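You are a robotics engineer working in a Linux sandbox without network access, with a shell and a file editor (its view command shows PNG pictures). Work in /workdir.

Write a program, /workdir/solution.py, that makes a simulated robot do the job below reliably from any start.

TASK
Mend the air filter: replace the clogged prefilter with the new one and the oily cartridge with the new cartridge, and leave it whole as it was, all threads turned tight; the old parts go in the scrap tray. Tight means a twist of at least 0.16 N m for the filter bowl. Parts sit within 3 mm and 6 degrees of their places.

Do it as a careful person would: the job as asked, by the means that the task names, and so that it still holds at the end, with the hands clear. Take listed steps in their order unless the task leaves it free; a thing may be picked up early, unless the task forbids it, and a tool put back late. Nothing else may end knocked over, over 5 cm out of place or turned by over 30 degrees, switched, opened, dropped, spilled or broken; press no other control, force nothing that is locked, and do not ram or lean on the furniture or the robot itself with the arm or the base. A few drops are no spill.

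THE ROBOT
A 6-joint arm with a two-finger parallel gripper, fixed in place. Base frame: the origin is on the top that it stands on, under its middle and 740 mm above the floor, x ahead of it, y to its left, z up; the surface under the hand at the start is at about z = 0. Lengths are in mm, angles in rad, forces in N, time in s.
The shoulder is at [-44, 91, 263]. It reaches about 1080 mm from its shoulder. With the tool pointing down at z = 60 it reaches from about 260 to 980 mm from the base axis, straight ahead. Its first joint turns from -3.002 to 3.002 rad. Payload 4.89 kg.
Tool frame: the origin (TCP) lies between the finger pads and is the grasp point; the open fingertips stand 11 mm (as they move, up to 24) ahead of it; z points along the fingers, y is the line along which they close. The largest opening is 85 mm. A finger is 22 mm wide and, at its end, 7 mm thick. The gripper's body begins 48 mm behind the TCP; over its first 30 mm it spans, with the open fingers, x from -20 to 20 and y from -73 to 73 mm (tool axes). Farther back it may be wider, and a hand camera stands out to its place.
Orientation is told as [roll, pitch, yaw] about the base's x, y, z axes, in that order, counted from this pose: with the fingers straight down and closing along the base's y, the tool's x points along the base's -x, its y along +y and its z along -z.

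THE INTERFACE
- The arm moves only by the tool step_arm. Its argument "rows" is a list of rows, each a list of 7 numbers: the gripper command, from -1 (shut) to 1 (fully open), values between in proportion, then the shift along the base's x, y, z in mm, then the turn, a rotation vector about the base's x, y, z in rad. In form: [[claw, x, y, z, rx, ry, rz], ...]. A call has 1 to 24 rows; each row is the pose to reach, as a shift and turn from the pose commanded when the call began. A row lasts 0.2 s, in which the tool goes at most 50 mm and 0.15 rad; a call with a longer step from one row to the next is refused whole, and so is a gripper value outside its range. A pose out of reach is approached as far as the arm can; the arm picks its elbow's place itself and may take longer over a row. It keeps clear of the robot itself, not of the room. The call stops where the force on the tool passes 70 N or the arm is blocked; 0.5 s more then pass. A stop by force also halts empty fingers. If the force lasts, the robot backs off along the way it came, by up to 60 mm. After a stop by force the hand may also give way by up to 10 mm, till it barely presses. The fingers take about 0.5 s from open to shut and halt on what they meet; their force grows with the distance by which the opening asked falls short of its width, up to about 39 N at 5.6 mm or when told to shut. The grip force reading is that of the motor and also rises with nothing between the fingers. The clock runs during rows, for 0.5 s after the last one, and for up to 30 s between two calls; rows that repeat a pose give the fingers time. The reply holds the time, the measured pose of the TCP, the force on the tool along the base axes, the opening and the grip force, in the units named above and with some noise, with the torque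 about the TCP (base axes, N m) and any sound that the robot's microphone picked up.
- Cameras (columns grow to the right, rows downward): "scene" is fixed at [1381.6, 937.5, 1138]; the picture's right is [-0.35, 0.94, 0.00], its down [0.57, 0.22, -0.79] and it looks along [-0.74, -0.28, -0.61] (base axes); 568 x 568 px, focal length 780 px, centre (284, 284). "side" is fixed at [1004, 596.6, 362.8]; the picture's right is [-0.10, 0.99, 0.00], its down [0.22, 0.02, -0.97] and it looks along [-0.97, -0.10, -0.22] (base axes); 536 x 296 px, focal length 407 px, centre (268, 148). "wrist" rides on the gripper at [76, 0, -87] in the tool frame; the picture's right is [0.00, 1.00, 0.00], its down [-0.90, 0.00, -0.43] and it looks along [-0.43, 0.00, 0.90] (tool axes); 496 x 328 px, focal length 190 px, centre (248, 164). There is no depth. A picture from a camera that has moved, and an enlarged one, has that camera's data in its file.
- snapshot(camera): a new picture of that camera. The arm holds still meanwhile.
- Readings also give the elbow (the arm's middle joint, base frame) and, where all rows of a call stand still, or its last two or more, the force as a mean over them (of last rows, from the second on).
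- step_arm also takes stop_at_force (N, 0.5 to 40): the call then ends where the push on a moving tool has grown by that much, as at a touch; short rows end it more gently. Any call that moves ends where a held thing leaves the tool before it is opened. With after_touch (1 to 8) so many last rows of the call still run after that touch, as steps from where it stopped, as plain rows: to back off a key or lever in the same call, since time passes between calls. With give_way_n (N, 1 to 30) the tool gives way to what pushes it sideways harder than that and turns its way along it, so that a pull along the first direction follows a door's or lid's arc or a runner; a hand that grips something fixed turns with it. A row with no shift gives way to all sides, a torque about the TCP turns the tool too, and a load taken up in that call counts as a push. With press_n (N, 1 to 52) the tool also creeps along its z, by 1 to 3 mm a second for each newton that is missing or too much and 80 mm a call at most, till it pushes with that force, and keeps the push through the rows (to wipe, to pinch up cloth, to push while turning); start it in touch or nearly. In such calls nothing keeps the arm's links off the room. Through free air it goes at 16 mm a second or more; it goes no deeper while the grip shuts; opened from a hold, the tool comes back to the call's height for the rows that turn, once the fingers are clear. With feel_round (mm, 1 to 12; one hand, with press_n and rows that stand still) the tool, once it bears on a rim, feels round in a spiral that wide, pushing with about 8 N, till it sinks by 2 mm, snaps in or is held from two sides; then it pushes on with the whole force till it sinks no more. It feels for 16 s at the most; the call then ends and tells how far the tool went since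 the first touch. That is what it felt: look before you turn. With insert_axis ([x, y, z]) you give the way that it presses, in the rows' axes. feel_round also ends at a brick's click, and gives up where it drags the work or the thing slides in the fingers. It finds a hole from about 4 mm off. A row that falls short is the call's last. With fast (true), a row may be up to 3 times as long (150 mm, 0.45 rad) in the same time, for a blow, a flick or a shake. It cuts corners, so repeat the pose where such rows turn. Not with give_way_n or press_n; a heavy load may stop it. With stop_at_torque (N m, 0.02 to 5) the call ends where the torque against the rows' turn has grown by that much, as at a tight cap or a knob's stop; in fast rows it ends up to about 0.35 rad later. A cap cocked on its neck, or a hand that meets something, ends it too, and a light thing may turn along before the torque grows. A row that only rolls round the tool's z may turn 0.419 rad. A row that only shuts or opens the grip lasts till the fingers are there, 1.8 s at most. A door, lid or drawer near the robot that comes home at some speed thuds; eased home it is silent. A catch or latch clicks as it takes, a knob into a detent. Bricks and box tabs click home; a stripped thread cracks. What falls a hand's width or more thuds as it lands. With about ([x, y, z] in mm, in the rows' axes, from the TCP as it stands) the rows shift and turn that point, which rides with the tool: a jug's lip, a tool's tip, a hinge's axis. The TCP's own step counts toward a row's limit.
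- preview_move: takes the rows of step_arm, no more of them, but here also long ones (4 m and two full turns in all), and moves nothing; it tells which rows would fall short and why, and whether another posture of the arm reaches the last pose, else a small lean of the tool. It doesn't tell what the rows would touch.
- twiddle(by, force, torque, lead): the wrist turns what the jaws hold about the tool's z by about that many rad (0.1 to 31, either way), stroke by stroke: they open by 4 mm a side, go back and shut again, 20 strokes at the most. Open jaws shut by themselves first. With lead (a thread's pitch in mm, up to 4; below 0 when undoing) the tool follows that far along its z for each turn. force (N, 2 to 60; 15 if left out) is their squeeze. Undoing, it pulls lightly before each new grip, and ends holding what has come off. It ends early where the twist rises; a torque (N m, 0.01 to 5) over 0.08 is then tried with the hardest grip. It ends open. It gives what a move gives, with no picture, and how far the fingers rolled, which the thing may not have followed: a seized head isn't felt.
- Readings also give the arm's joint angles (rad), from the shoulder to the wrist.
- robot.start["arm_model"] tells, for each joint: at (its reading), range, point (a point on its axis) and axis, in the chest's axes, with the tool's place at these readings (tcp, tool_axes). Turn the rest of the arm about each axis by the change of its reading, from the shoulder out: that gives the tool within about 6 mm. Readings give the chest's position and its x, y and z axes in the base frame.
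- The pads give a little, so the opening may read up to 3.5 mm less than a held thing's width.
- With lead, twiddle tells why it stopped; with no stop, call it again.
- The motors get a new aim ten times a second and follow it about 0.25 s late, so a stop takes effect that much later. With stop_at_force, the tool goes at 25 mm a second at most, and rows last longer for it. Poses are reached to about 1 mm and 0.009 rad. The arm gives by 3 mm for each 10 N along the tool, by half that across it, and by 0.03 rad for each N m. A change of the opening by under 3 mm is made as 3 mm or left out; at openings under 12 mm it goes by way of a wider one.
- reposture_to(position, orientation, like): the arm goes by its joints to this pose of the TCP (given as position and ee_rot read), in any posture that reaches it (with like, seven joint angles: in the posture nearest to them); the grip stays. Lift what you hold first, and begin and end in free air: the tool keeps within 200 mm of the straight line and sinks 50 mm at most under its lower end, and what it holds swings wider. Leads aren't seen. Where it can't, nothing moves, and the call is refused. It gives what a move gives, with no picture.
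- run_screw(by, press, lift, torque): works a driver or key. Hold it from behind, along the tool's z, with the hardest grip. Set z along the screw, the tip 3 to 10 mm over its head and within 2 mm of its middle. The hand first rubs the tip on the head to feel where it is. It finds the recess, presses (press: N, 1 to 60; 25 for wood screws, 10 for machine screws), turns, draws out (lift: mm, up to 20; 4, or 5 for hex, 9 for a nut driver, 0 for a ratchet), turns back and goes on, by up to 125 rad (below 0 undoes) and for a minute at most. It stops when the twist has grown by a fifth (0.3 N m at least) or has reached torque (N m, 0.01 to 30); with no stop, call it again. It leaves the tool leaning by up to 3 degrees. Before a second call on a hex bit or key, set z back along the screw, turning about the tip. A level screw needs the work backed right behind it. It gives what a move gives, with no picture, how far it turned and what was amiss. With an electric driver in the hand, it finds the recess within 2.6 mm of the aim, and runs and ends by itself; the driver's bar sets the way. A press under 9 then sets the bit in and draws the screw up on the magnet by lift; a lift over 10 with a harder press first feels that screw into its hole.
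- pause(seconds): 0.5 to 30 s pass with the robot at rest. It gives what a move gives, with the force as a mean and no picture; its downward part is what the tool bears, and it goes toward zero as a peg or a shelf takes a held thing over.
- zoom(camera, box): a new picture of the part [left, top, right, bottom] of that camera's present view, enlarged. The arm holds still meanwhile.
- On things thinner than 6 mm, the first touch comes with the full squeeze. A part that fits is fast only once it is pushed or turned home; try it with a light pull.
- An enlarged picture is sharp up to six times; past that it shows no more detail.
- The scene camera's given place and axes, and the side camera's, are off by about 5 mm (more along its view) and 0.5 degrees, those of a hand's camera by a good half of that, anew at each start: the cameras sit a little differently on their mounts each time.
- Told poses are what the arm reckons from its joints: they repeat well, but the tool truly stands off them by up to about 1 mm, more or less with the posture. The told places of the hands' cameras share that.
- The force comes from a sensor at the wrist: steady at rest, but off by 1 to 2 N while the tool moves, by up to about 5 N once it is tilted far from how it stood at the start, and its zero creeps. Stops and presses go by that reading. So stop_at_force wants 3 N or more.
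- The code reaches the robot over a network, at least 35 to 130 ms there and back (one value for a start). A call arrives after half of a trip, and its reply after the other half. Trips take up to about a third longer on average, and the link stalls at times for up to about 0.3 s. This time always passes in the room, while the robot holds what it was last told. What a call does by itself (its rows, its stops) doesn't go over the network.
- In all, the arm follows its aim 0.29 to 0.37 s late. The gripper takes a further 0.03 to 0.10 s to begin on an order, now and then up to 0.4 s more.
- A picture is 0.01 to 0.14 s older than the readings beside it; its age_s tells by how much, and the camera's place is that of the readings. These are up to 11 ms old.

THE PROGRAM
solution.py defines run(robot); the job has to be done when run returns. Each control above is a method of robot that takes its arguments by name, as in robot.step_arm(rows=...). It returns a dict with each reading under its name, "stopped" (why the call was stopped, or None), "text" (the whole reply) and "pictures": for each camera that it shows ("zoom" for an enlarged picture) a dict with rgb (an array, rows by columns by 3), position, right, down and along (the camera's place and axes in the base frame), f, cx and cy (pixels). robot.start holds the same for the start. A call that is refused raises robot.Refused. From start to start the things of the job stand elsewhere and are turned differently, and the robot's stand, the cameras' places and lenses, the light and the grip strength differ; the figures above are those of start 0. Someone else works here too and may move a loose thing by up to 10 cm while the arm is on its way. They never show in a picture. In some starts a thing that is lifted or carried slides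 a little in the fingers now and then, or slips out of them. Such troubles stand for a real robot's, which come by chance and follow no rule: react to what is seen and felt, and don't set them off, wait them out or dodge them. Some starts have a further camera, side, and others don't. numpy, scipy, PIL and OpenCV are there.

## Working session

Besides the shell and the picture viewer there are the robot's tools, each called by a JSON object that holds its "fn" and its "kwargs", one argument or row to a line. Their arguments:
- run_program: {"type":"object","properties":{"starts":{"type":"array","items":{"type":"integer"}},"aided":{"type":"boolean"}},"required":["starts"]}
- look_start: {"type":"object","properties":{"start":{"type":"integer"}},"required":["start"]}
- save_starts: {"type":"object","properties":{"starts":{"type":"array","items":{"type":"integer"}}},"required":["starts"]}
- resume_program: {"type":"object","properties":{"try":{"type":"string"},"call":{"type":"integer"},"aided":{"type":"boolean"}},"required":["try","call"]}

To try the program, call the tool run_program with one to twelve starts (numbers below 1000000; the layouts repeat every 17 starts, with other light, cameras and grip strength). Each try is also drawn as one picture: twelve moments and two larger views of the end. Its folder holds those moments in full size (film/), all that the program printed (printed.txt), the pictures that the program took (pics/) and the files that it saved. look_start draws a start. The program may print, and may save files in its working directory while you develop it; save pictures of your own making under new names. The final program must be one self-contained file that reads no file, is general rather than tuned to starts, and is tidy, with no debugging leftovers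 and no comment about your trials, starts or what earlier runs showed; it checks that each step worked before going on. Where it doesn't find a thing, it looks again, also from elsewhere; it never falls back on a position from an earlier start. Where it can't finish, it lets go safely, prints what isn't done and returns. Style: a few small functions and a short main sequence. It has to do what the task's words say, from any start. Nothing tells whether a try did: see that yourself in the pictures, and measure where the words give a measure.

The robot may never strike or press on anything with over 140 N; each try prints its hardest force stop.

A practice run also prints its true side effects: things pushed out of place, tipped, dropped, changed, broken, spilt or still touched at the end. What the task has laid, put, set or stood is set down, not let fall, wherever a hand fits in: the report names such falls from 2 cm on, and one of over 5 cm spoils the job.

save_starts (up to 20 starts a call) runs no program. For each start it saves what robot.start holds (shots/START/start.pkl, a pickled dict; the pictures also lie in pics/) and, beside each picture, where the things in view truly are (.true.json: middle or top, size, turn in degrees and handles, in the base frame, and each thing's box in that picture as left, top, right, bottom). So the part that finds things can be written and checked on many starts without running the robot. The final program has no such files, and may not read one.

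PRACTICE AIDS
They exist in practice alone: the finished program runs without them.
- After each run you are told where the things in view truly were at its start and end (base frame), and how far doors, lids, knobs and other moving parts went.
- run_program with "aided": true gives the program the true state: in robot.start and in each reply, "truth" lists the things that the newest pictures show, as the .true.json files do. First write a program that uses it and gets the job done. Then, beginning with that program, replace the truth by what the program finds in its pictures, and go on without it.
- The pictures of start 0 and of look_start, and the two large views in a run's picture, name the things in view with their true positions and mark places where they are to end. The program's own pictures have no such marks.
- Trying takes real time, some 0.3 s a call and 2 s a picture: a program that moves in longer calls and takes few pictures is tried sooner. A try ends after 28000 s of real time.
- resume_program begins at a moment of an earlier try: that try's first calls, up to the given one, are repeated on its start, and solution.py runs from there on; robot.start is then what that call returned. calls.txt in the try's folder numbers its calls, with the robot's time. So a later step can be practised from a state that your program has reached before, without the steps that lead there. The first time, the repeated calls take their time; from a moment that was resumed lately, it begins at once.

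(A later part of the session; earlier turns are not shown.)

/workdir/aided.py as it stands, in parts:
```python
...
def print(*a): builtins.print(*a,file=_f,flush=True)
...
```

{"fn": "run_program", "kwargs": {
  "starts": [3,4,5,6,8,9,11,12,13,14,15,16],
  "aided": true
}}

```text
start 3: the program ran to its end; ended at 607 s after 301 calls; force stops 0; side effects: none; picture: runs/012_start3/film.png
truly, at the start (base frame, mm): new prefilter middle [84.0, 364.0, 23.0], turned 95.0 degrees; new cartridge middle [16.0, 532.0, 23.0], turned 174.0 degrees; baffle middle [173.0, 474.0, 107.0], turned 45.0 degrees; filter bowl middle [173.0, 474.0, 104.0], turned 45.0 degrees; baffle middle [233.0, 534.0, 107.0], turned 45.0 degrees; filter bowl middle [233.0, 534.0, 104.0], turned 45.0 degrees; clogged prefilter middle [173.0, 474.0, 82.0], turned 45.0 degrees; oily cartridge middle [233.0, 534.0, 82.0], turned 45.0 degrees; f scrap top [277.0, 734.0, 10.0], turned 45.0 degrees; air filter leaflet middle [-3.0, 737.0, 133.0], turned 43.0 degrees; filter head middle [203.0, 504.0, 57.0], turned 45.0 degrees; air filter board middle [171.0, 536.0, 3.0], turned 45.0 degrees; scrap tray middle [277.0, 734.0, 20.0], turned 45.0 degrees
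truly, at the end (base frame, mm): new prefilter middle [174.0, 474.0, 82.0], turned 102.0 degrees; new cartridge middle [233.0, 533.0, 82.0], turned -180.0 degrees; baffle middle [174.0, 473.0, 107.0], turned 8.0 degrees; filter bowl middle [174.0, 473.0, 104.0], turned 45.0 degrees; baffle middle [233.0, 533.0, 107.0], turned 52.0 degrees; filter bowl middle [233.0, 533.0, 104.0], turned 75.0 degrees; clogged prefilter middle [292.0, 750.0, 27.0], turned 45.0 degrees; oily cartridge middle [262.0, 719.0, 27.0], turned 45.0 degrees; f scrap top [277.0, 734.0, 10.0], turned 45.0 degrees; filter head middle [203.0, 503.0, 57.0], turned 45.0 degrees; air filter board middle [171.0, 536.0, 3.0], turned 45.0 degrees; scrap tray middle [277.0, 734.0, 20.0], turned 45.0 degrees; air filter leaflet middle [-3.0, 737.0, 133.0], turned 43.0 degrees

start 4: the program ran to its end; ended at 653 s after 301 calls; force stops 0; side effects: none; picture: runs/012_start4/film.png
truly, at the start (base frame, mm): new prefilter middle [64.0, 355.0, 23.0], turned 68.0 degrees; new cartridge middle [-74.0, 477.0, 23.0], turned 148.0 degrees; baffle middle [173.0, 474.0, 107.0], turned 45.0 degrees; filter bowl middle [173.0, 474.0, 104.0], turned 45.0 degrees; baffle middle [233.0, 534.0, 107.0], turned 45.0 degrees; filter bowl middle [233.0, 534.0, 104.0], turned 45.0 degrees; clogged prefilter middle [173.0, 474.0, 82.0], turned 45.0 degrees; oily cartridge middle [233.0, 534.0, 82.0], turned 45.0 degrees; f scrap top [277.0, 734.0, 10.0], turned 45.0 degrees; filter head middle [203.0, 504.0, 57.0], turned 45.0 degrees; air filter board middle [171.0, 536.0, 3.0], turned 45.0 degrees
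truly, at the end (base frame, mm): new prefilter middle [173.0, 474.0, 82.0], turned 73.0 degrees; new cartridge middle [232.0, 534.0, 82.0], turned 156.0 degrees; baffle middle [173.0, 474.0, 107.0], turned 53.0 degrees; filter bowl middle [173.0, 474.0, 104.0], turned 30.0 degrees; baffle middle [232.0, 534.0, 107.0], turned 68.0 degrees; filter bowl middle [232.0, 534.0, 104.0], turned 29.0 degrees; clogged prefilter middle [293.0, 750.0, 27.0], turned 45.0 degrees; oily cartridge middle [262.0, 719.0, 27.0], turned 45.0 degrees; f scrap top [277.0, 734.0, 10.0], turned 45.0 degrees; filter head middle [202.0, 504.0, 57.0], turned 45.0 degrees; air filter board middle [171.0, 536.0, 3.0], turned 45.0 degrees; scrap tray middle [277.0, 734.0, 20.0], turned 45.0 degrees; air filter leaflet middle [-1.0, 751.0, 133.0], turned 45.0 degrees

start 5: the program ran to its end; ended at 614 s after 301 calls; force stops 0; side effects: none; picture: runs/012_start5/film.png
truly, at the start (base frame, mm): new prefilter middle [126.0, 392.0, 23.0], turned 67.0 degrees; new cartridge middle [-2.0, 525.0, 23.0], turned -34.0 degrees; baffle middle [173.0, 475.0, 107.0], turned 45.0 degrees; filter bowl middle [173.0, 475.0, 104.0], turned 45.0 degrees; baffle middle [233.0, 534.0, 107.0], turned 45.0 degrees; filter bowl middle [233.0, 534.0, 104.0], turned 45.0 degrees; clogged prefilter middle [173.0, 475.0, 82.0], turned 45.0 degrees; oily cartridge middle [233.0, 534.0, 82.0], turned 45.0 degrees; f scrap top [277.0, 734.0, 10.0], turned 45.0 degrees; filter head middle [203.0, 504.0, 57.0], turned 45.0 degrees; air filter board middle [171.0, 536.0, 3.0], turned 45.0 degrees
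truly, at the end (base frame, mm): new prefilter middle [172.0, 474.0, 82.0], turned 60.0 degrees; new cartridge middle [232.0, 533.0, 82.0], turned -26.0 degrees; baffle middle [172.0, 474.0, 107.0], turned 51.0 degrees; filter bowl middle [172.0, 474.0, 104.0], turned -90.0 degrees; baffle middle [232.0, 533.0, 107.0], turned 67.0 degrees; filter bowl middle [232.0, 533.0, 104.0], turned 29.0 degrees; clogged prefilter middle [293.0, 750.0, 27.0], turned 45.0 degrees; oily cartridge middle [262.0, 719.0, 27.0], turned 44.0 degrees; f scrap top [277.0, 734.0, 10.0], turned 45.0 degrees; filter head middle [202.0, 503.0, 57.0], turned 45.0 degrees; air filter board middle [171.0, 536.0, 3.0], turned 45.0 degrees; scrap tray middle [277.0, 734.0, 20.0], turned 45.0 degrees; air filter leaflet middle [-18.0, 719.0, 133.0], turned 45.0 degrees

start 6: the program ran to its end; ended at 691 s after 309 calls; force stops 0; side effects: none; picture: runs/012_start6/film.png
truly, at the start (base frame, mm): new prefilter middle [165.0, -322.0, 23.0], turned 88.0 degrees; new cartridge middle [354.0, -367.0, 23.0], turned 159.0 degrees; baffle middle [213.0, -458.0, 107.0], turned -90.0 degrees; filter bowl middle [213.0, -458.0, 104.0], turned -90.0 degrees; baffle middle [213.0, -542.0, 107.0], turned -90.0 degrees; filter bowl middle [213.0, -542.0, 104.0], turned -90.0 degrees; clogged prefilter middle [213.0, -458.0, 82.0], turned -90.0 degrees; oily cartridge middle [213.0, -542.0, 82.0], turned -90.0 degrees; f scrap top [323.0, -715.0, 10.0], turned -90.0 degrees; air filter leaflet middle [524.0, -494.0, 133.0], turned -89.0 degrees; filter head middle [213.0, -500.0, 57.0], turned -90.0 degrees; air filter board middle [258.0, -500.0, 3.0], turned -90.0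 degrees
truly, at the end (base frame, mm): new prefilter middle [213.0, -458.0, 82.0], turned 95.0 degrees; new cartridge middle [213.0, -542.0, 82.0], turned 168.0 degrees; baffle middle [213.0, -458.0, 107.0], turned -65.0 degrees; filter bowl middle [213.0, -458.0, 104.0], turned -105.0 degrees; baffle middle [213.0, -542.0, 107.0], turned -82.0 degrees; filter bowl middle [213.0, -542.0, 104.0], turned -85.0 degrees; clogged prefilter middle [324.0, -737.0, 27.0], turned -98.0 degrees; oily cartridge middle [323.0, -693.0, 27.0], turned -102.0 degrees; f scrap top [323.0, -715.0, 10.0], turned -90.0 degrees; filter head middle [213.0, -500.0, 57.0], turned -90.0 degrees; air filter board middle [258.0, -500.0, 3.0], turned -90.0 degrees; scrap tray middle [323.0, -715.0, 20.0], turned -90.0 degrees; air filter leaflet middle [524.0, -494.0, 133.0], turned -89.0 degrees

start 8: the program ran to its end; ended at 622 s after 299 calls; force stops 0; side effects: none; picture: runs/012_start8/film.png
truly, at the start (base frame, mm): new prefilter middle [52.0, 423.0, 23.0], turned -140.0 degrees; new cartridge middle [148.0, 585.0, 23.0], turned -172.0 degrees; baffle middle [173.0, 474.0, 107.0], turned 45.0 degrees; filter bowl middle [173.0, 474.0, 104.0], turned 45.0 degrees; baffle middle [233.0, 534.0, 107.0], turned 45.0 degrees; filter bowl middle [233.0, 534.0, 104.0], turned 45.0 degrees; clogged prefilter middle [173.0, 474.0, 82.0], turned 45.0 degrees; oily cartridge middle [233.0, 534.0, 82.0], turned 45.0 degrees; f scrap top [277.0, 734.0, 10.0], turned 45.0 degrees; filter head middle [203.0, 504.0, 57.0], turned 45.0 degrees; air filter leaflet middle [-49.0, 695.0, 133.0], turned 42.0 degrees; air filter board middle [171.0, 536.0, 3.0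], turned 45.0 degrees
truly, at the end (base frame, mm): new prefilter middle [173.0, 474.0, 82.0], turned -133.0 degrees; new cartridge middle [233.0, 532.0, 82.0], turned 164.0 degrees; baffle middle [173.0, 474.0, 107.0], turned 53.0 degrees; filter bowl middle [173.0, 474.0, 104.0], turned 61.0 degrees; baffle middle [232.0, 533.0, 107.0], turned 52.0 degrees; filter bowl middle [232.0, 533.0, 104.0], turned 58.0 degrees; clogged prefilter middle [292.0, 750.0, 27.0], turned 45.0 degrees; oily cartridge middle [262.0, 719.0, 27.0], turned 45.0 degrees; f scrap top [277.0, 734.0, 10.0], turned 45.0 degrees; filter head middle [203.0, 503.0, 57.0], turned 45.0 degrees; air filter board middle [171.0, 536.0, 3.0], turned 45.0 degrees; scrap tray middle [277.0, 734.0, 20.0], turned 45.0 degrees; air filter leaflet middle [-49.0, 695.0, 133.0], turned 42.0 degrees

start 9: the program ran to its end; ended at 616 s after 303 calls; force stops 0; side effects: none; picture: runs/012_start9/film.png
truly, at the start (base frame, mm): new prefilter middle [432.0, -309.0, 23.0], turned 4.0 degrees; new cartridge middle [404.0, -403.0, 23.0], turned 149.0 degrees; baffle middle [263.0, -508.0, 107.0], turned -90.0 degrees; filter bowl middle [263.0, -508.0, 104.0], turned -90.0 degrees; baffle middle [263.0, -592.0, 107.0], turned -90.0 degrees; filter bowl middle [263.0, -592.0, 104.0], turned -90.0 degrees; clogged prefilter middle [263.0, -508.0, 82.0], turned -90.0 degrees; oily cartridge middle [263.0, -592.0, 82.0], turned -90.0 degrees; f scrap top [373.0, -765.0, 10.0], turned -90.0 degrees; pad box middle [223.0, -45.0, 14.0], turned -2.0 degrees
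truly, at the end (base frame, mm): new prefilter middle [264.0, -508.0, 82.0], turned 11.0 degrees; new cartridge middle [263.0, -592.0, 82.0], turned 157.0 degrees; baffle middle [263.0, -508.0, 107.0], turned -83.0 degrees; filter bowl middle [263.0, -508.0, 104.0], turned -62.0 degrees; baffle middle [263.0, -592.0, 107.0], turned -68.0 degrees; filter bowl middle [263.0, -592.0, 104.0], turned -61.0 degrees; clogged prefilter middle [373.0, -787.0, 27.0], turned -90.0 degrees; oily cartridge middle [374.0, -743.0, 27.0], turned -98.0 degrees; f scrap top [373.0, -765.0, 10.0], turned -90.0 degrees; filter head middle [263.0, -550.0, 57.0], turned -90.0 degrees; air filter board middle [308.0, -550.0, 3.0], turned -90.0 degrees; scrap tray middle [373.0, -765.0, 20.0], turned -90.0 degrees; air filter leaflet middle [581.0, -557.0, 133.0], turned -91.0 degrees

start 11: the program ran to its end; ended at 626 s after 318 calls; force stops 0; side effects: none; picture: runs/012_start11/film.png
truly, at the start (base frame, mm): new prefilter middle [432.0, -294.0, 23.0], turned 161.0 degrees; new cartridge middle [430.0, -422.0, 23.0], turned -174.0 degrees; baffle middle [263.0, -508.0, 107.0], turned -90.0 degrees; filter bowl middle [263.0, -508.0, 104.0], turned -90.0 degrees; baffle middle [263.0, -592.0, 107.0], turned -90.0 degrees; filter bowl middle [263.0, -592.0, 104.0], turned -90.0 degrees; clogged prefilter middle [263.0, -508.0, 82.0], turned -90.0 degrees; oily cartridge middle [263.0, -592.0, 82.0], turned -90.0 degrees; f scrap top [373.0, -765.0, 10.0], turned -90.0 degrees; filter head middle [263.0, -550.0, 57.0], turned -90.0 degrees; air filter board middle [308.0, -550.0, 3.0], turned -90.0 degrees
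truly, at the end (base frame, mm): new prefilter middle [263.0, -508.0, 82.0], turned 167.0 degrees; new cartridge middle [263.0, -592.0, 82.0], turned -160.0 degrees; baffle middle [263.0, -508.0, 107.0], turned -78.0 degrees; filter bowl middle [263.0, -508.0, 104.0], turned -106.0 degrees; baffle middle [263.0, -592.0, 107.0], turned -68.0 degrees; filter bowl middle [263.0, -592.0, 104.0], turned 157.0 degrees; clogged prefilter middle [373.0, -787.0, 27.0], turned -90.0 degrees; oily cartridge middle [373.0, -743.0, 27.0], turned -89.0 degrees; f scrap top [373.0, -765.0, 10.0], turned -90.0 degrees; filter head middle [263.0, -550.0, 57.0], turned -90.0 degrees; air filter board middle [308.0, -550.0, 3.0], turned -90.0 degrees; scrap tray middle [373.0, -765.0, 20.0], turned -90.0 degrees; air filter leaflet middle [575.0, -552.0, 133.0], turned -92.0 degrees

start 12: the program ran to its end; ended at 621 s after 300 calls; force stops 0; side effects: none; picture: runs/012_start12/film.png
truly, at the start (base frame, mm): new prefilter middle [98.0, 365.0, 23.0], turned -78.0 degrees; new cartridge middle [33.0, 548.0, 23.0], turned -153.0 degrees; baffle middle [173.0, 474.0, 107.0], turned 45.0 degrees; filter bowl middle [173.0, 474.0, 104.0], turned 45.0 degrees; baffle middle [233.0, 534.0, 107.0], turned 45.0 degrees; filter bowl middle [233.0, 534.0, 104.0], turned 45.0 degrees; clogged prefilter middle [173.0, 474.0, 82.0], turned 45.0 degrees; oily cartridge middle [233.0, 534.0, 82.0], turned 45.0 degrees; f scrap top [277.0, 734.0, 10.0], turned 45.0 degrees; filter head middle [203.0, 504.0, 57.0], turned 45.0 degrees; air filter board middle [171.0, 536.0, 3.0], turned 45.0 degrees; air filter leaflet middle [20.0, 756.0, 133.0], turned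 44.0 degrees; scrap tray middle [277.0, 734.0, 20.0], turned 45.0 degrees
truly, at the end (base frame, mm): new prefilter middle [173.0, 475.0, 82.0], turned -71.0 degrees; new cartridge middle [233.0, 533.0, 82.0], turned -146.0 degrees; baffle middle [173.0, 475.0, 107.0], turned 51.0 degrees; filter bowl middle [173.0, 475.0, 104.0], turned 57.0 degrees; baffle middle [234.0, 533.0, 107.0], turned 51.0 degrees; filter bowl middle [234.0, 533.0, 104.0], turned 72.0 degrees; clogged prefilter middle [292.0, 750.0, 27.0], turned 46.0 degrees; oily cartridge middle [262.0, 719.0, 27.0], turned 44.0 degrees; f scrap top [277.0, 734.0, 10.0], turned 45.0 degrees; filter head middle [203.0, 504.0, 57.0], turned 44.0 degrees; air filter board middle [171.0, 536.0, 3.0], turned 45.0 degrees; scrap tray middle [277.0, 734.0, 20.0], turned 45.0 degrees; air filter leaflet middle [20.0, 756.0, 133.0], turned 44.0 degrees

start 13: the program ran to its end; ended at 620 s after 304 calls; force stops 0; side effects: none; picture: runs/012_start13/film.png
truly, at the start (base frame, mm): new prefilter middle [646.0, -272.0, 23.0], turned -40.0 degrees; new cartridge middle [352.0, -354.0, 23.0], turned 69.0 degrees; baffle middle [392.0, -213.0, 107.0], turned 180.0 degrees; filter bowl middle [392.0, -213.0, 104.0], turned 180.0 degrees; baffle middle [308.0, -213.0, 107.0], turned 180.0 degrees; filter bowl middle [308.0, -213.0, 104.0], turned 180.0 degrees; clogged prefilter middle [392.0, -213.0, 82.0], turned 180.0 degrees; oily cartridge middle [308.0, -213.0, 82.0], turned 180.0 degrees; f scrap top [135.0, -323.0, 10.0], turned 180.0 degrees; air filter leaflet middle [321.0, -525.0, 133.0], turned 178.0 degrees; filter head middle [350.0, -213.0, 57.0], turned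 180.0 degrees; air filter board middle [350.0, -258.0, 3.0], turned 180.0 degrees
truly, at the end (base frame, mm): new prefilter middle [391.0, -210.0, 82.0], turned -48.0 degrees; new cartridge middle [307.0, -210.0, 82.0], turned 75.0 degrees; baffle middle [391.0, -210.0, 107.0], turned -172.0 degrees; filter bowl middle [391.0, -210.0, 104.0], turned 161.0 degrees; baffle middle [307.0, -210.0, 107.0], turned -172.0 degrees; filter bowl middle [307.0, -210.0, 104.0], turned -35.0 degrees; clogged prefilter middle [113.0, -323.0, 27.0], turned -180.0 degrees; oily cartridge middle [157.0, -323.0, 27.0], turned 180.0 degrees; f scrap top [135.0, -323.0, 10.0], turned 180.0 degrees; filter head middle [349.0, -210.0, 57.0], turned -180.0 degrees; air filter board middle [350.0, -258.0, 3.0], turned 180.0 degrees; scrap tray middle [135.0, -323.0, 20.0], turned 180.0 degrees; air filter leaflet middle [321.0, -525.0, 133.0], turned 178.0 degrees

start 14: the program ran to its end; ended at 629 s after 301 calls; force stops 0; side effects: none; picture: runs/012_start14/film.png
truly, at the start (base frame, mm): new prefilter middle [106.0, 399.0, 23.0], turned -131.0 degrees; new cartridge middle [122.0, 558.0, 23.0], turned -144.0 degrees; baffle middle [173.0, 474.0, 107.0], turned 45.0 degrees; filter bowl middle [173.0, 474.0, 104.0], turned 45.0 degrees; baffle middle [233.0, 534.0, 107.0], turned 45.0 degrees; filter bowl middle [233.0, 534.0, 104.0], turned 45.0 degrees; clogged prefilter middle [173.0, 474.0, 82.0], turned 45.0 degrees; oily cartridge middle [233.0, 534.0, 82.0], turned 45.0 degrees; f scrap top [277.0, 734.0, 10.0], turned 45.0 degrees; air filter leaflet middle [7.0, 753.0, 133.0], turned 45.0 degrees
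truly, at the end (base frame, mm): new prefilter middle [173.0, 473.0, 82.0], turned -124.0 degrees; new cartridge middle [232.0, 532.0, 82.0], turned 178.0 degrees; baffle middle [173.0, 473.0, 107.0], turned 35.0 degrees; filter bowl middle [173.0, 473.0, 104.0], turned 59.0 degrees; baffle middle [232.0, 533.0, 107.0], turned 52.0 degrees; filter bowl middle [232.0, 533.0, 104.0], turned 40.0 degrees; clogged prefilter middle [292.0, 750.0, 27.0], turned 45.0 degrees; oily cartridge middle [262.0, 719.0, 27.0], turned 45.0 degrees; f scrap top [277.0, 734.0, 10.0], turned 45.0 degrees; filter head middle [203.0, 503.0, 57.0], turned 45.0 degrees; air filter board middle [171.0, 536.0, 3.0], turned 45.0 degrees; scrap tray middle [277.0, 734.0, 20.0], turned 45.0 degrees; air filter leaflet middle [7.0, 753.0, 133.0], turned 45.0 degrees

start 15: the program ran to its end; ended at 636 s after 301 calls; force stops 0; side effects: none; picture: runs/012_start15/film.png
truly, at the start (base frame, mm): new prefilter middle [33.0, 375.0, 23.0], turned 151.0 degrees; new cartridge middle [47.0, 530.0, 23.0], turned 107.0 degrees; baffle middle [173.0, 474.0, 107.0], turned 45.0 degrees; filter bowl middle [173.0, 474.0, 104.0], turned 45.0 degrees; baffle middle [233.0, 534.0, 107.0], turned 45.0 degrees; filter bowl middle [233.0, 534.0, 104.0], turned 45.0 degrees; clogged prefilter middle [173.0, 474.0, 82.0], turned 45.0 degrees; oily cartridge middle [233.0, 534.0, 82.0], turned 45.0 degrees; f scrap top [277.0, 734.0, 10.0], turned 45.0 degrees; filter head middle [203.0, 504.0, 57.0], turned 45.0 degrees; air filter board middle [171.0, 536.0, 3.0], turned 45.0 degrees; scrap tray middle [277.0, 734.0, 20.0], turned 45.0 degrees; air filter leaflet middle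 [52.0, 793.0, 133.0], turned 42.0 degrees
truly, at the end (base frame, mm): new prefilter middle [174.0, 473.0, 82.0], turned 158.0 degrees; new cartridge middle [233.0, 533.0, 82.0], turned 113.0 degrees; baffle middle [173.0, 473.0, 107.0], turned 54.0 degrees; filter bowl middle [173.0, 473.0, 104.0], turned 62.0 degrees; baffle middle [233.0, 533.0, 107.0], turned 63.0 degrees; filter bowl middle [233.0, 533.0, 104.0], turned 77.0 degrees; clogged prefilter middle [293.0, 750.0, 27.0], turned 32.0 degrees; oily cartridge middle [262.0, 719.0, 27.0], turned 46.0 degrees; f scrap top [277.0, 734.0, 10.0], turned 45.0 degrees; filter head middle [203.0, 503.0, 57.0], turned 45.0 degrees; air filter board middle [171.0, 536.0, 3.0], turned 45.0 degrees; scrap tray middle [277.0, 734.0, 20.0], turned 45.0 degrees; air filter leaflet middle [52.0, 793.0, 133.0], turned 42.0 degrees

start 16: the program ran to its end; ended at 546 s after 178 calls; force stops 0; side effects: none; picture: runs/012_start16/film.png
truly, at the start (base frame, mm): new prefilter middle [121.0, 392.0, 23.0], turned -29.0 degrees; new cartridge middle [30.0, 406.0, 23.0], turned 128.0 degrees; baffle middle [173.0, 475.0, 107.0], turned 45.0 degrees; filter bowl middle [173.0, 475.0, 104.0], turned 45.0 degrees; baffle middle [233.0, 534.0, 107.0], turned 45.0 degrees; filter bowl middle [233.0, 534.0, 104.0], turned 45.0 degrees; clogged prefilter middle [173.0, 475.0, 82.0], turned 45.0 degrees; oily cartridge middle [233.0, 534.0, 82.0], turned 45.0 degrees; f scrap top [277.0, 734.0, 10.0], turned 45.0 degrees; filter head middle [203.0, 504.0, 57.0], turned 45.0 degrees
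truly, at the end (base frame, mm): new prefilter middle [174.0, 490.0, 82.0], turned -28.0 degrees; new cartridge middle [31.0, 408.0, 23.0], turned 128.0 degrees; baffle middle [174.0, 490.0, 107.0], turned 62.0 degrees; filter bowl middle [174.0, 490.0, 104.0], turned -8.0 degrees; baffle middle [224.0, 557.0, 107.0], turned 55.0 degrees; filter bowl middle [224.0, 557.0, 108.0], turned -146.0 degrees; clogged prefilter middle [294.0, 751.0, 27.0], turned 45.0 degrees; oily cartridge middle [224.0, 557.0, 82.0], turned 54.0 degrees; f scrap top [278.0, 736.0, 10.0], turned 45.0 degrees; filter head middle [199.0, 523.0, 57.0], turned 53.0 degrees; air filter board middle [172.0, 538.0, 3.0], turned 45.0 degrees; scrap tray middle [278.0, 736.0, 20.0], turned 45.0 degrees; air filter leaflet middle [-22.0, 718.0, 133.0], turned 42.0 degrees
```

```bash
cd /workdir; cat > chk.py <<'E'
import sys,glob,re
for f in sorted(glob.glob(sys.argv[1]+'*/out.txt')):
    print(f)
    for l in open(f):
        m=re.search(r'inhand .*\[(.*)\] (\d+) w',l)
        if m:
            v=[float(x) for x in m.group(1).split()]
            if abs(v[0])>1.6 or abs(v[1])>1.6 or abs(v[2]+(1.5 if 'bowl' in l else 0))>2 or int(m.group(2))>2: print(l.rstrip()[:150])
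        elif re.search('MOVED|DROP|STOP|MISS|inhand|thud|crack',l): print(l.rstrip()[:200])
E
python3 chk.py runs/012_
```

```text
runs/012_start11/out.txt
  inhand lifted filter bowl [1.  0.2 6.1] 0 w 46.0 t 123.5
  inhand over place filter bowl [0.2 0.4 6.4] 0 w 46.0 t 131.0
  inhand lifted filter bowl [-0.4  0.7  0.7] 0 w 46.8 t 232.7
MOVED (hover) new cartridge [ 430. -422.   23.] [ 371. -404.   23.]
MOVED (before) new cartridge [ 430. -422.   23.] [ 362. -401.   23.]
MOVED (hover) new cartridge [ 362. -401.   23.] [ 349. -397.   23.]
MOVED (before) new cartridge [ 362. -401.   23.] [ 349. -397.   23.]
runs/012_start12/out.txt
  inhand over post filter bowl [-0.7 -0.   0.6] 0 w 46.8 t 539.6
runs/012_start13/out.txt
  inhand lifted filter bowl [0.2 0.4 0.8] 0 w 45.9 t 248.1
  inhand over post filter bowl [ 0.4 -0.   0.8] 0 w 45.9 t 251.8
runs/012_start14/out.txt
  inhand lifted filter bowl [-0.3 -0.2  0.7] 0 w 45.9 t 239.4
  inhand over post filter bowl [-0.4  0.4  0.7] 0 w 45.9 t 243.5
  inhand lifted filter bowl [0.3 0.3 0.8] 0 w 45.9 t 542.0
runs/012_start15/out.txt
  inhand lifted filter bowl [-0.2  0.1 -9.9] 1 w 46.2 t 126.3
  inhand over place filter bowl [  0.3  -0.2 -10. ] 1 w 46.2 t 134.4
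runs/012_start16/out.txt
   STOP stopped in row 3: the held thing left the tool; the commanded pose is now the measured one
  inhand lifted filter bowl [ 35.5  -0.  -44.5] 0 w 0.0 t 543.6
DROPPED filter bowl from [232.9 523.7 163.7] [([174.0, 490.0, 104.0], 0, -8.0), ([224.0, 557.0, 108.0], 0, -146.0)]
runs/012_start3/out.txt
runs/012_start4/out.txt
runs/012_start5/out.txt
runs/012_start6/out.txt
  inhand over post filter bowl [ 0.1 -0.   0.7] 0 w 46.9 t 251.5
MOVED (hover) new cartridge [ 354. -367.   23.] [ 343. -304.   23.]
MOVED (before) new cartridge [ 354. -367.   23.] [ 342. -296.   23.]
runs/012_start8/out.txt
  inhand over post filter bowl [0.5 0.6 0.8] 0 w 46.4 t 240.2
  inhand lifted filter bowl [0.1 0.1 1. ] 0 w 46.1 t 536.0
  inhand over post filter bowl [ 0.2 -0.3  0.7] 0 w 46.1 t 540.2
runs/012_start9/out.txt
  inhand over post filter bowl [-0.6  0.   0.6] 0 w 46.4 t 236.2
  inhand lifted filter bowl [0.1 0.3 0.6] 0 w 46.7 t 529.0
  inhand over post filter bowl [0.1 0.2 1. ] 0 w 46.7 t 532.6
```

```bash
cd /workdir; cut -c1-175 runs/012_start16/out.txt; echo; head -4 runs/012_start15/out.txt | cut -c1-175;  head -5 runs/012_start11/out.txt| cut -c1-175; grep -h "undo" runs/012_start*/out.txt | awk '{print $7,$NF}' | tr '\n' ';'; echo;  grep -h "screw" runs/012_start*/out.txt | awk '{print $7,$NF}' | tr '\n' ';'; echo; grep -h -B1 "heard pop" runs/012*/out.txt | grep pull | awk '{print $14}' | tr '\n' ' '; grep -c snap runs/012*/out.txt | tr '\n' ' '
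```

```text
bowl t 27.2 p [173.1, 474.8, 114.5] [-0.003, -0.003, 0.778] F [-0.6, -0.4, 0.6] T 0.01 w 46.4 gf 28.6   
 undo t 103.1 p [173.2, 474.7, 120.3] [-0.002, -0.002, -2.526] F [-0.4, -0.2, 0.2] T -0.01 w 67.6 gf 0.1  -15.551 
 undo t 121.2 p [173.1, 474.5, 126.2] [0.0, -0.005, -2.525] F [-0.5, -0.2, -1.2] T -0.03 w 46.4 gf 29.0 it has come off its thread and is still held -3.142 
  inhand lifted filter bowl [-0.7 -0.2 -1.3] 0 w 46.4 t 122.6
  inhand over place filter bowl [-0.1 -0.6 -1.8] 0 w 46.4 t 130.3
 set t 133.4 p [90.7, 562.8, 65.8] [0.002, 0.0, 0.777] F [-0.2, 0.2, 0.8] T 0.01 w 46.4 gf 28.2 stopped in row 12: the force on the tool changed b  
 pull t 142.8 p [173.2, 474.5, 127.0] [0.0, 0.003, 0.777] F [-0.4, 1.1, -5.1] T 0.0 w 20.8 gf 28.4   
 pull t 143.6 p [173.2, 474.5, 127.0] [0.0, 0.003, 0.777] F [0.3, 1.4, -11.6] T -0.01 w 20.8 gf 28.9   
   heard pop 144.5
 pull t 144.5 p [173.3, 474.9, 133.7] [0.0, 0.003, 0.777] F [0.3, -0.4, -0.2] T -0.02 w 20.8 gf 28.7   pop
  inhand lifted baffle [-0.8 -0.3  0.5] 1 w 20.8 t 145.7
  inhand over place baffle [-0.6  0.3  0.4] 0 w 20.8 t 149.8
 set t 152.9 p [26.5, 498.8, 33.3] [-0.002, -0.002, 0.777] F [-0.3, 0.2, 1.3] T 0.0 w 20.8 gf 28.7 stopped in row 13: the force on the tool changed b  
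old t 162.0 p [173.3, 474.4, 98.0] [0.0, 0.0, 0.777] F [-0.7, -0.1, 1.2] T 0.0 w 26.0 gf 29.2   
  inhand lifted clogged prefilter [-0.3 -0.1 -0.3] 0 w 26.0 t 163.4
  inhand over place clogged prefilter [-0.5 -0.5 -0.2] 0 w 26.0 t 168.2
 set t 171.4 p [293.0, 749.6, 42.8] [0.0, 0.0, 0.777] F [-0.5, 0.1, 1.3] T 0.01 w 26.0 gf 28.9 stopped in row 13: the force on the tool changed b  
 took new prefilter t 182.3 p [121.4, 391.9, 39.3] [-0.003, 0.0, 0.922] F [-0.3, -0.2, 0.6] T -0.01 w 25.6 gf 28.6   
  inhand lifted new prefilter [0.1 0.2 0.2] 0 w 25.6 t 183.1
  inhand over post new prefilter [ 0.4 -0.5  0.4] 0 w 25.6 t 186.9
new t 193.3 p [172.9, 474.7, 97.7] [-0.002, 0.001, 0.778] F [-0.5, 0.2, 1.3] T 0.01 w 25.6 gf 28.6 stopped in row 24: the force on the tool changed b  
 took baffle t 202.7 p [25.9, 498.3, 34.4] [0.0, 0.0, 0.653] F [-0.7, 0.2, 0.9] T 0.01 w 20.8 gf 29.1   
  inhand lifted baffle [ 0.2 -0.  -1. ] 0 w 20.8 t 203.7
  inhand over post baffle [ 1.1 -0.1 -0.4] 0 w 20.8 t 207.6
baffle t 212.2 p [172.6, 473.9, 128.9] [0.002, 0.0, 0.778] F [-0.4, -0.3, 1.3] T 0.0 w 20.8 gf 28.2 stopped in row 14: the force on the tool changed b  
   heard snap 214.8
 press t 214.8 p [173.1, 474.3, 126.2] [0.0, 0.0, 0.777] F [-3.8, -7.3, 30.0] T -0.05 w 20.8 gf 28.6   snap
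 ease t 216.5 p [173.2, 474.3, 126.3] [0.002, 0.0, 0.777] F [0.0, 0.2, 1.2] T -0.03 w 20.8 gf 28.9   
 took filter bowl t 226.5 p [90.8, 562.8, 63.7] [0.002, -0.003, 1.178] F [-0.6, -0.2, 0.8] T 0.0 w 46.8 gf 28.6   
  inhand lifted filter bowl [-0.1 -0.4 -0.1] 0 w 46.8 t 227.4
  inhand over post filter bowl [-0.3  0.4  0.4] 0 w 46.8 t 231.0
bowl t 236.2 p [173.8, 474.4, 118.9] [-0.001, 0.0, 0.779] F [0.1, 0.4, -2.2] T 0.01 w 46.8 gf 28.4 stopped in row 13: the force on the tool changed b  
 screw t 310.7 p [173.2, 474.2, 114.1] [-0.003, 0.016, 0.784] F [-0.5, -0.3, -0.1] T 0.0 w 69.2 gf 0.0 the twist at the wrist rose to the torque asked fo 16.424 
bowl t 318.9 p [232.7, 534.2, 114.5] [0.0, -0.003, 0.775] F [-0.2, -0.2, 1.0] T 0.02 w 46.4 gf 28.6   
 undo t 381.0 p [232.0, 533.8, 119.2] [0.0, -0.01, -2.705] F [-0.7, 0.4, 0.3] T 0.0 w 68.0 gf 0.0  -12.235 
 undo t 460.7 p [232.4, 537.4, 124.3] [0.019, 0.016, 1.965] F [-0.4, -0.1, 0.2] T -0.01 w 68.0 gf 0.0 it turns too hard, or the strokes slip, at about 0 -10.105 
 undo t 515.2 p [234.3, 532.7, 134.2] [0.012, 0.021, 1.459] F [-0.9, 0.1, -0.1] T 0.01 w 85.2 gf 0.1 it turns too hard, or the strokes slip, at about 0 -3.508 
 undo t 542.6 p [233.3, 524.2, 134.2] [0.019, 0.035, 1.822] F [-0.1, -2.3, 0.7] T 0.0 w 0.0 gf 19.4 the grip shut on nothing -0.855 
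   STOP stopped in row 3: the held thing left the tool; the commanded pose is now the measured one
  inhand lifted filter bowl [ 35.5  -0.  -44.5] 0 w 0.0 t 543.6
DROPPED filter bowl from [232.9 523.7 163.7] [([174.0, 490.0, 104.0], 0, -8.0), ([224.0, 557.0, 108.0], 0, -146.0)]

bowl t 29.6 p [173.5, 474.7, 114.3] [-0.005, -0.002, 0.785] F [-0.1, 0.0, -0.2] T 0.0 w 46.2 gf 29.9   
 undo t 92.2 p [173.2, 474.2, 119.0] [-0.009, -0.009, -2.518] F [-0.2, 0.0, 0.1] T 0.01 w 67.7 gf 0.0  -12.409 
 undo t 124.8 p [174.0, 474.2, 126.6] [0.005, -0.012, -2.522] F [0.0, -0.2, -1.0] T 0.01 w 46.2 gf 29.4 it has come off its thread and is still held -6.283 
  inhand lifted filter bowl [-0.2  0.1 -9.9] 1 w 46.2 t 126.3
bowl t 28.5 p [263.1, -508.1, 114.4] [0.003, 0.002, -1.575] F [-0.6, -0.3, 0.3] T -0.01 w 46.4 gf 32.2   
 undo t 103.8 p [263.0, -507.8, 119.8] [-0.007, -0.005, 1.236] F [0.1, -0.2, -0.2] T -0.02 w 67.6 gf 0.1  -15.376 
 undo t 122.0 p [262.7, -507.9, 125.6] [-0.007, -0.007, 1.235] F [-0.4, -0.2, -1.0] T -0.04 w 46.4 gf 32.6 it has come off its thread and is still held -3.142 
  inhand lifted filter bowl [1.  0.2 6.1] 0 w 46.0 t 123.5
  inhand over place filter bowl [0.2 0.4 6.4] 0 w 46.0 t 131.0
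119.8] -15.376;125.6] -3.142;121.5] -15.376;127.3] -3.142;119.2] -12.409;127.6] -6.283;119.2] -12.235;126.9] -6.283;119.6] -14.329;125.9] -6.283;119.1] -14.155;125.7] -3.142;119.7] -12.409;126.9] -6.283;118.3] -12.235;125.7] -6.283;119.0] -12.409;126.6] -6.283;118.8] -12.235;125.4] -6.283;120.3] -15.551;126.2] -3.142;119.2] -12.235;124.3] -10.105;134.2] -3.508;134.2] -0.855;118.9] -12.409;126.0] -6.283;119.7] -15.376;125.2] -3.142;118.5] -12.409;125.7] -6.283;119.4] -12.235;125.9] -6.283;118.7] -12.409;126.0] -6.283;119.0] -12.235;126.4] -6.283;118.6] -12.06;125.8] -6.283;118.6] -12.06;127.5] -12.584;119.3] -12.409;126.4] -6.283;118.6] -12.235;125.6] -6.283;118.6] -12.235;125.8] -6.283;119.2] -12.235;126.6] -6.283;
115.9] 15.411;116.5] 17.209;114.4] 15.394;115.4] 15.394;114.0] 15.132;118.2] 15.481;114.0] 15.359;114.3] 15.446;114.3] 15.376;114.6] 15.481;114.1] 16.424;115.1] 15.429;113.8] 15.429;114.2] 15.359;114.0] 15.359;113.8] 17.0;115.0] 15.376;115.0] 15.551;116.3] 15.533;114.1] 15.394;114.7] 15.394;114.1] 15.499;116.0] 15.394;
-8.4] -11.0] -5.5] -11.6] -11.9] -13.4] -12.1] -9.1] -12.1] -8.2] -11.6] -11.7] -7.7] -12.2] -8.6] -8.5] -10.8] -12.2] -11.4] -4.9] -4.4] -15.4] -14.4] runs/012_start11/out.txt:4 runs/012_start12/out.txt:4 runs/012_start13/out.txt:4 runs/012_start14/out.txt:4 runs/012_start15/out.txt:4 runs/012_start16/out.txt:2 runs/012_start3/out.txt:4 runs/012_start4/out.txt:4 runs/012_start5/out.txt:4 runs/012_start6/out.txt:4 runs/012_start8/out.txt:4 runs/012_start9/out.txt:4 
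```

View /workdir/runs/012_start16/film.png

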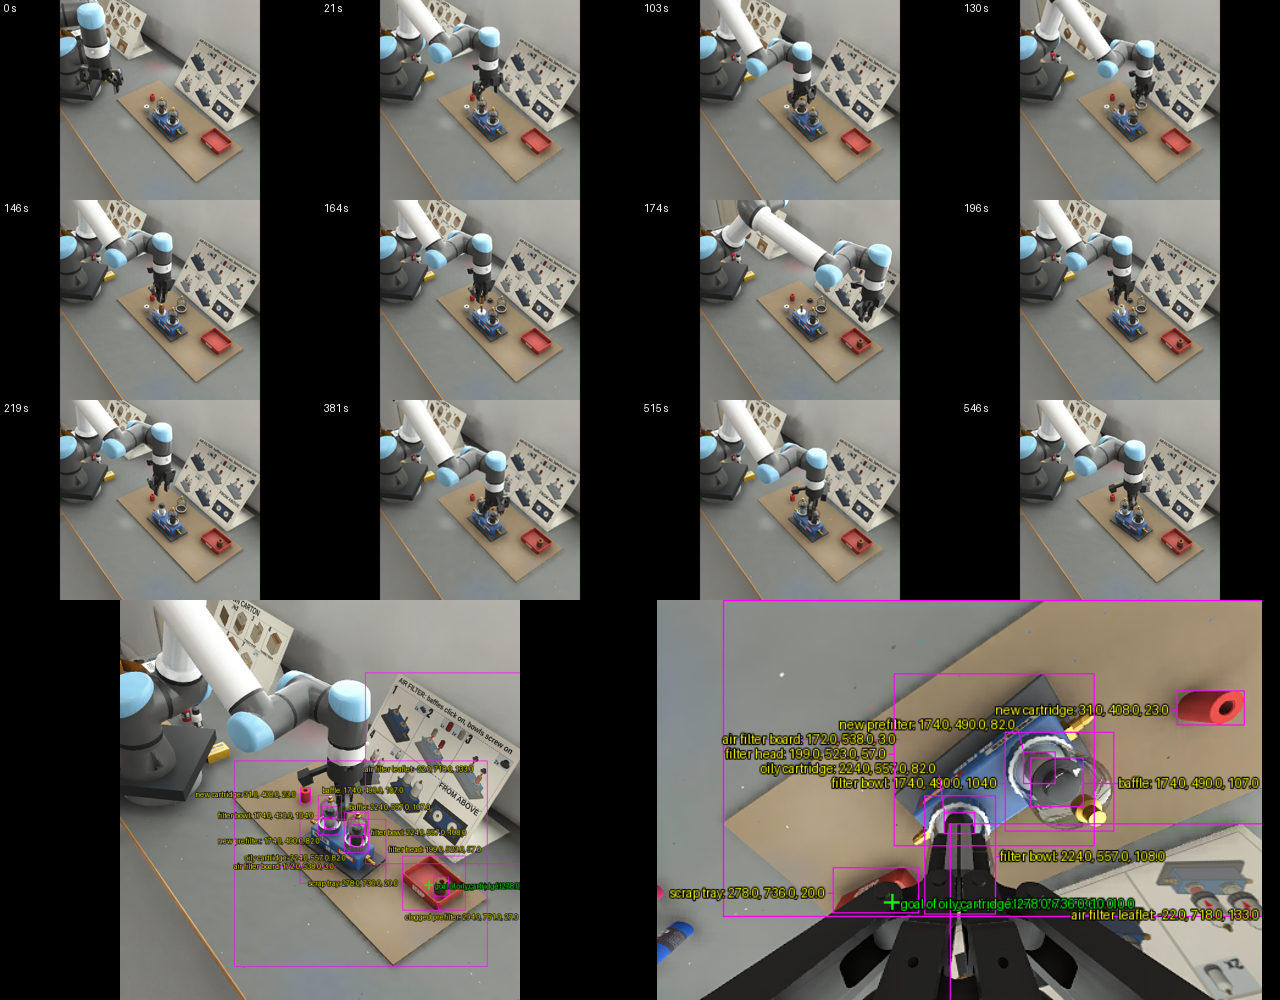

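```bash
cd /workdir
cat > data.py <<'E'
import pickle,glob,numpy as np
def logs(pat='runs/01[02]_start*'):
    for d in sorted(glob.glob(pat)):
        yield d.split('start')[1],pickle.load(open(d+'/log.pkl','rb'))
def tr(rec,name): return [np.array(t.get('centre',t.get('top')),float) for t in rec['truth'] if t['name']==name]
def proj(c,p):
    d=np.asarray(p)-c['position']; z=d@c['along']
    return np.stack([c['cx']+c['f']*(d@c['right'])/z,c['cy']+c['f']*(d@c['down'])/z],-1)
E
python3 - <<'E'
from data import *
from PIL import Image
W=Image.new('RGB',(496*4,328*4)); 
np.set_printoptions(precision=2,suppress=True,linewidth=200)
for n,(s,L) in enumerate(logs()):
    if n==0: print([r['tag'] for r in L][:50])
    r=L[0]; c=r['pic']; 
    h=[t for t in r['truth'] if t['name']=='filter head'][0]; y=np.radians(h['yaw']); U=np.array([np.cos(y),np.sin(y),0]);V=np.array([-U[1],U[0],0]);H=np.array(h['centre'])*[1,1,0]
    def col(p):
        u,v=proj(c,p).astype(int)
        return c['rgb'][v-1:v+2,u-1:u+2].reshape(-1,3).mean(0) if 1<u<494 and 1<v<326 else np.full(3,np.nan)
    b=col(H+V*95+U*60+[0,0,6]); 
    def L2(x): return np.log(x/b)
    pf=tr(r,'new prefilter'); ca=tr(r,'new cartridge')
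    print(s,b.round(),'table',L2(col(H-V*160)),'blue',L2(col(H+V*20+[0,0,56])),'plate',L2(col(H-U*78+V*35+[0,0,14])),'tray',L2(col(H+U*215+V*110+[0,0,10])))
    if n<8: W.paste(Image.fromarray(c['rgb']),(496*(n%4),328*(n//4)))
    if n==3:
        k=8
        for r in L[1:]:
            if r['tag'] in('calib','bowl on','baffle over','bowl over','bowl low','hover filter bowl') and k<16 and r is not L[2] and r is not L[3] and r is not L[5]:
                W.paste(Image.fromarray(r['zoom']['rgb']),(496*(k%4),328*(k//4))); k+=1
W.save('/tmp/a.png')
E
```

```text
['survey', 'calib', 'calib', 'calib', 'calib', 'calib', 'calib', 'bowl on', 'lifted', 'scene', 'over place', 'baffle on', 'lifted', 'scene', 'over place', 'old on', 'lifted', 'scene', 'over place', 'scene', 'far new prefilter', 'hover new prefilter', 'bare', 'over post', 'new on', 'scene', 'far baffle', 'hover baffle', 'baffle over', 'over post', 'scene', 'far filter bowl', 'hover filter bowl', 'bowl over', 'over post', 'bowl low', 'bowl on', 'lifted', 'scene', 'over place', 'baffle on', 'lifted', 'scene', 'over place', 'old on', 'lifted', 'scene', 'over place', 'scene', 'far new cartridge']
1 [161. 148. 122.] table [-0.18 -0.04  0.14] blue [-0.56 -0.08  0.48] plate [-0.6  -0.35  0.02] tray [ 0.31 -0.32 -0.19]
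2 [136. 123.  98.] table [-0.09  0.06  0.25] blue [-0.52 -0.01  0.58] plate [-0.53 -0.23  0.19] tray [ 0.38 -0.27 -0.13]
7 [157. 133. 103.] table [-0.07  0.09  0.28] blue [-0.47  0.02  0.61] plate [-0.42 -0.22  0.11] tray [ 0.3  -0.35 -0.21]
11 [139. 132. 107.] table [-0.08  0.06  0.26] blue [-0.5  -0.02  0.56] plate [-0.46 -0.31 -0.06] tray [ 0.38 -0.29 -0.15]
12 [115. 101.  76.] table [-0.07  0.08  0.28] blue [-0.55 -0.04  0.59] plate [-0.58 -0.4  -0.11] tray [ 0.36 -0.32 -0.18]
13 [129. 114.  89.] table [-0.11  0.05  0.25] blue [-0.51 -0.01  0.59] plate [-0.48 -0.28  0.04] tray [ 0.31 -0.4  -0.26]
14 [179. 161. 127.] table [-0.13  0.01  0.19] blue [-0.52 -0.03  0.52] plate [-0.5  -0.26  0.1 ] tray [ 0.31 -0.31 -0.19]
15 [159. 141. 113.] table [-0.15 -0.01  0.19] blue [-0.52 -0.04  0.53] plate [-0.52 -0.3   0.06] tray [ 0.32 -0.3  -0.16]
16 [145. 128. 101.] table [-0.15 -0.    0.19] blue [-0.55 -0.06  0.53] plate [-0.52 -0.26  0.13] tray [ 0.34 -0.31 -0.17]
3 [154. 137. 110.] table [-0.1   0.04  0.24] blue [-0.5  -0.01  0.58] plate [-0.43 -0.29 -0.03] tray [ 0.37 -0.27 -0.14]
4 [146. 129. 102.] table [-0.11  0.03  0.22] blue [-0.6 -0.1  0.5] plate [-0.64 -0.32  0.15] tray [ 0.34 -0.36 -0.23]
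5 [144. 123.  95.] table [-0.12  0.03  0.23] blue [-0.49  0.    0.59] plate [-0.47 -0.32 -0.06] tray [ 0.36 -0.24 -0.09]
6 [157. 137. 109.] table [-0.14  0.    0.2 ] blue [-0.52 -0.02  0.55] plate [-0.42 -0.26  0.  ] tray [ 0.32 -0.34 -0.21]
8 [136. 112.  82.] table [-0.01  0.15  0.35] blue [-0.55 -0.    0.62] plate [-0.54 -0.25  0.22] tray [ 0.42 -0.28 -0.15]
9 [168. 143. 114.] table [-0.14  0.01  0.2 ] blue [-0.52 -0.03  0.55] plate [-0.54 -0.34 -0.02] tray [ 0.35 -0.32 -0.2 ]
```

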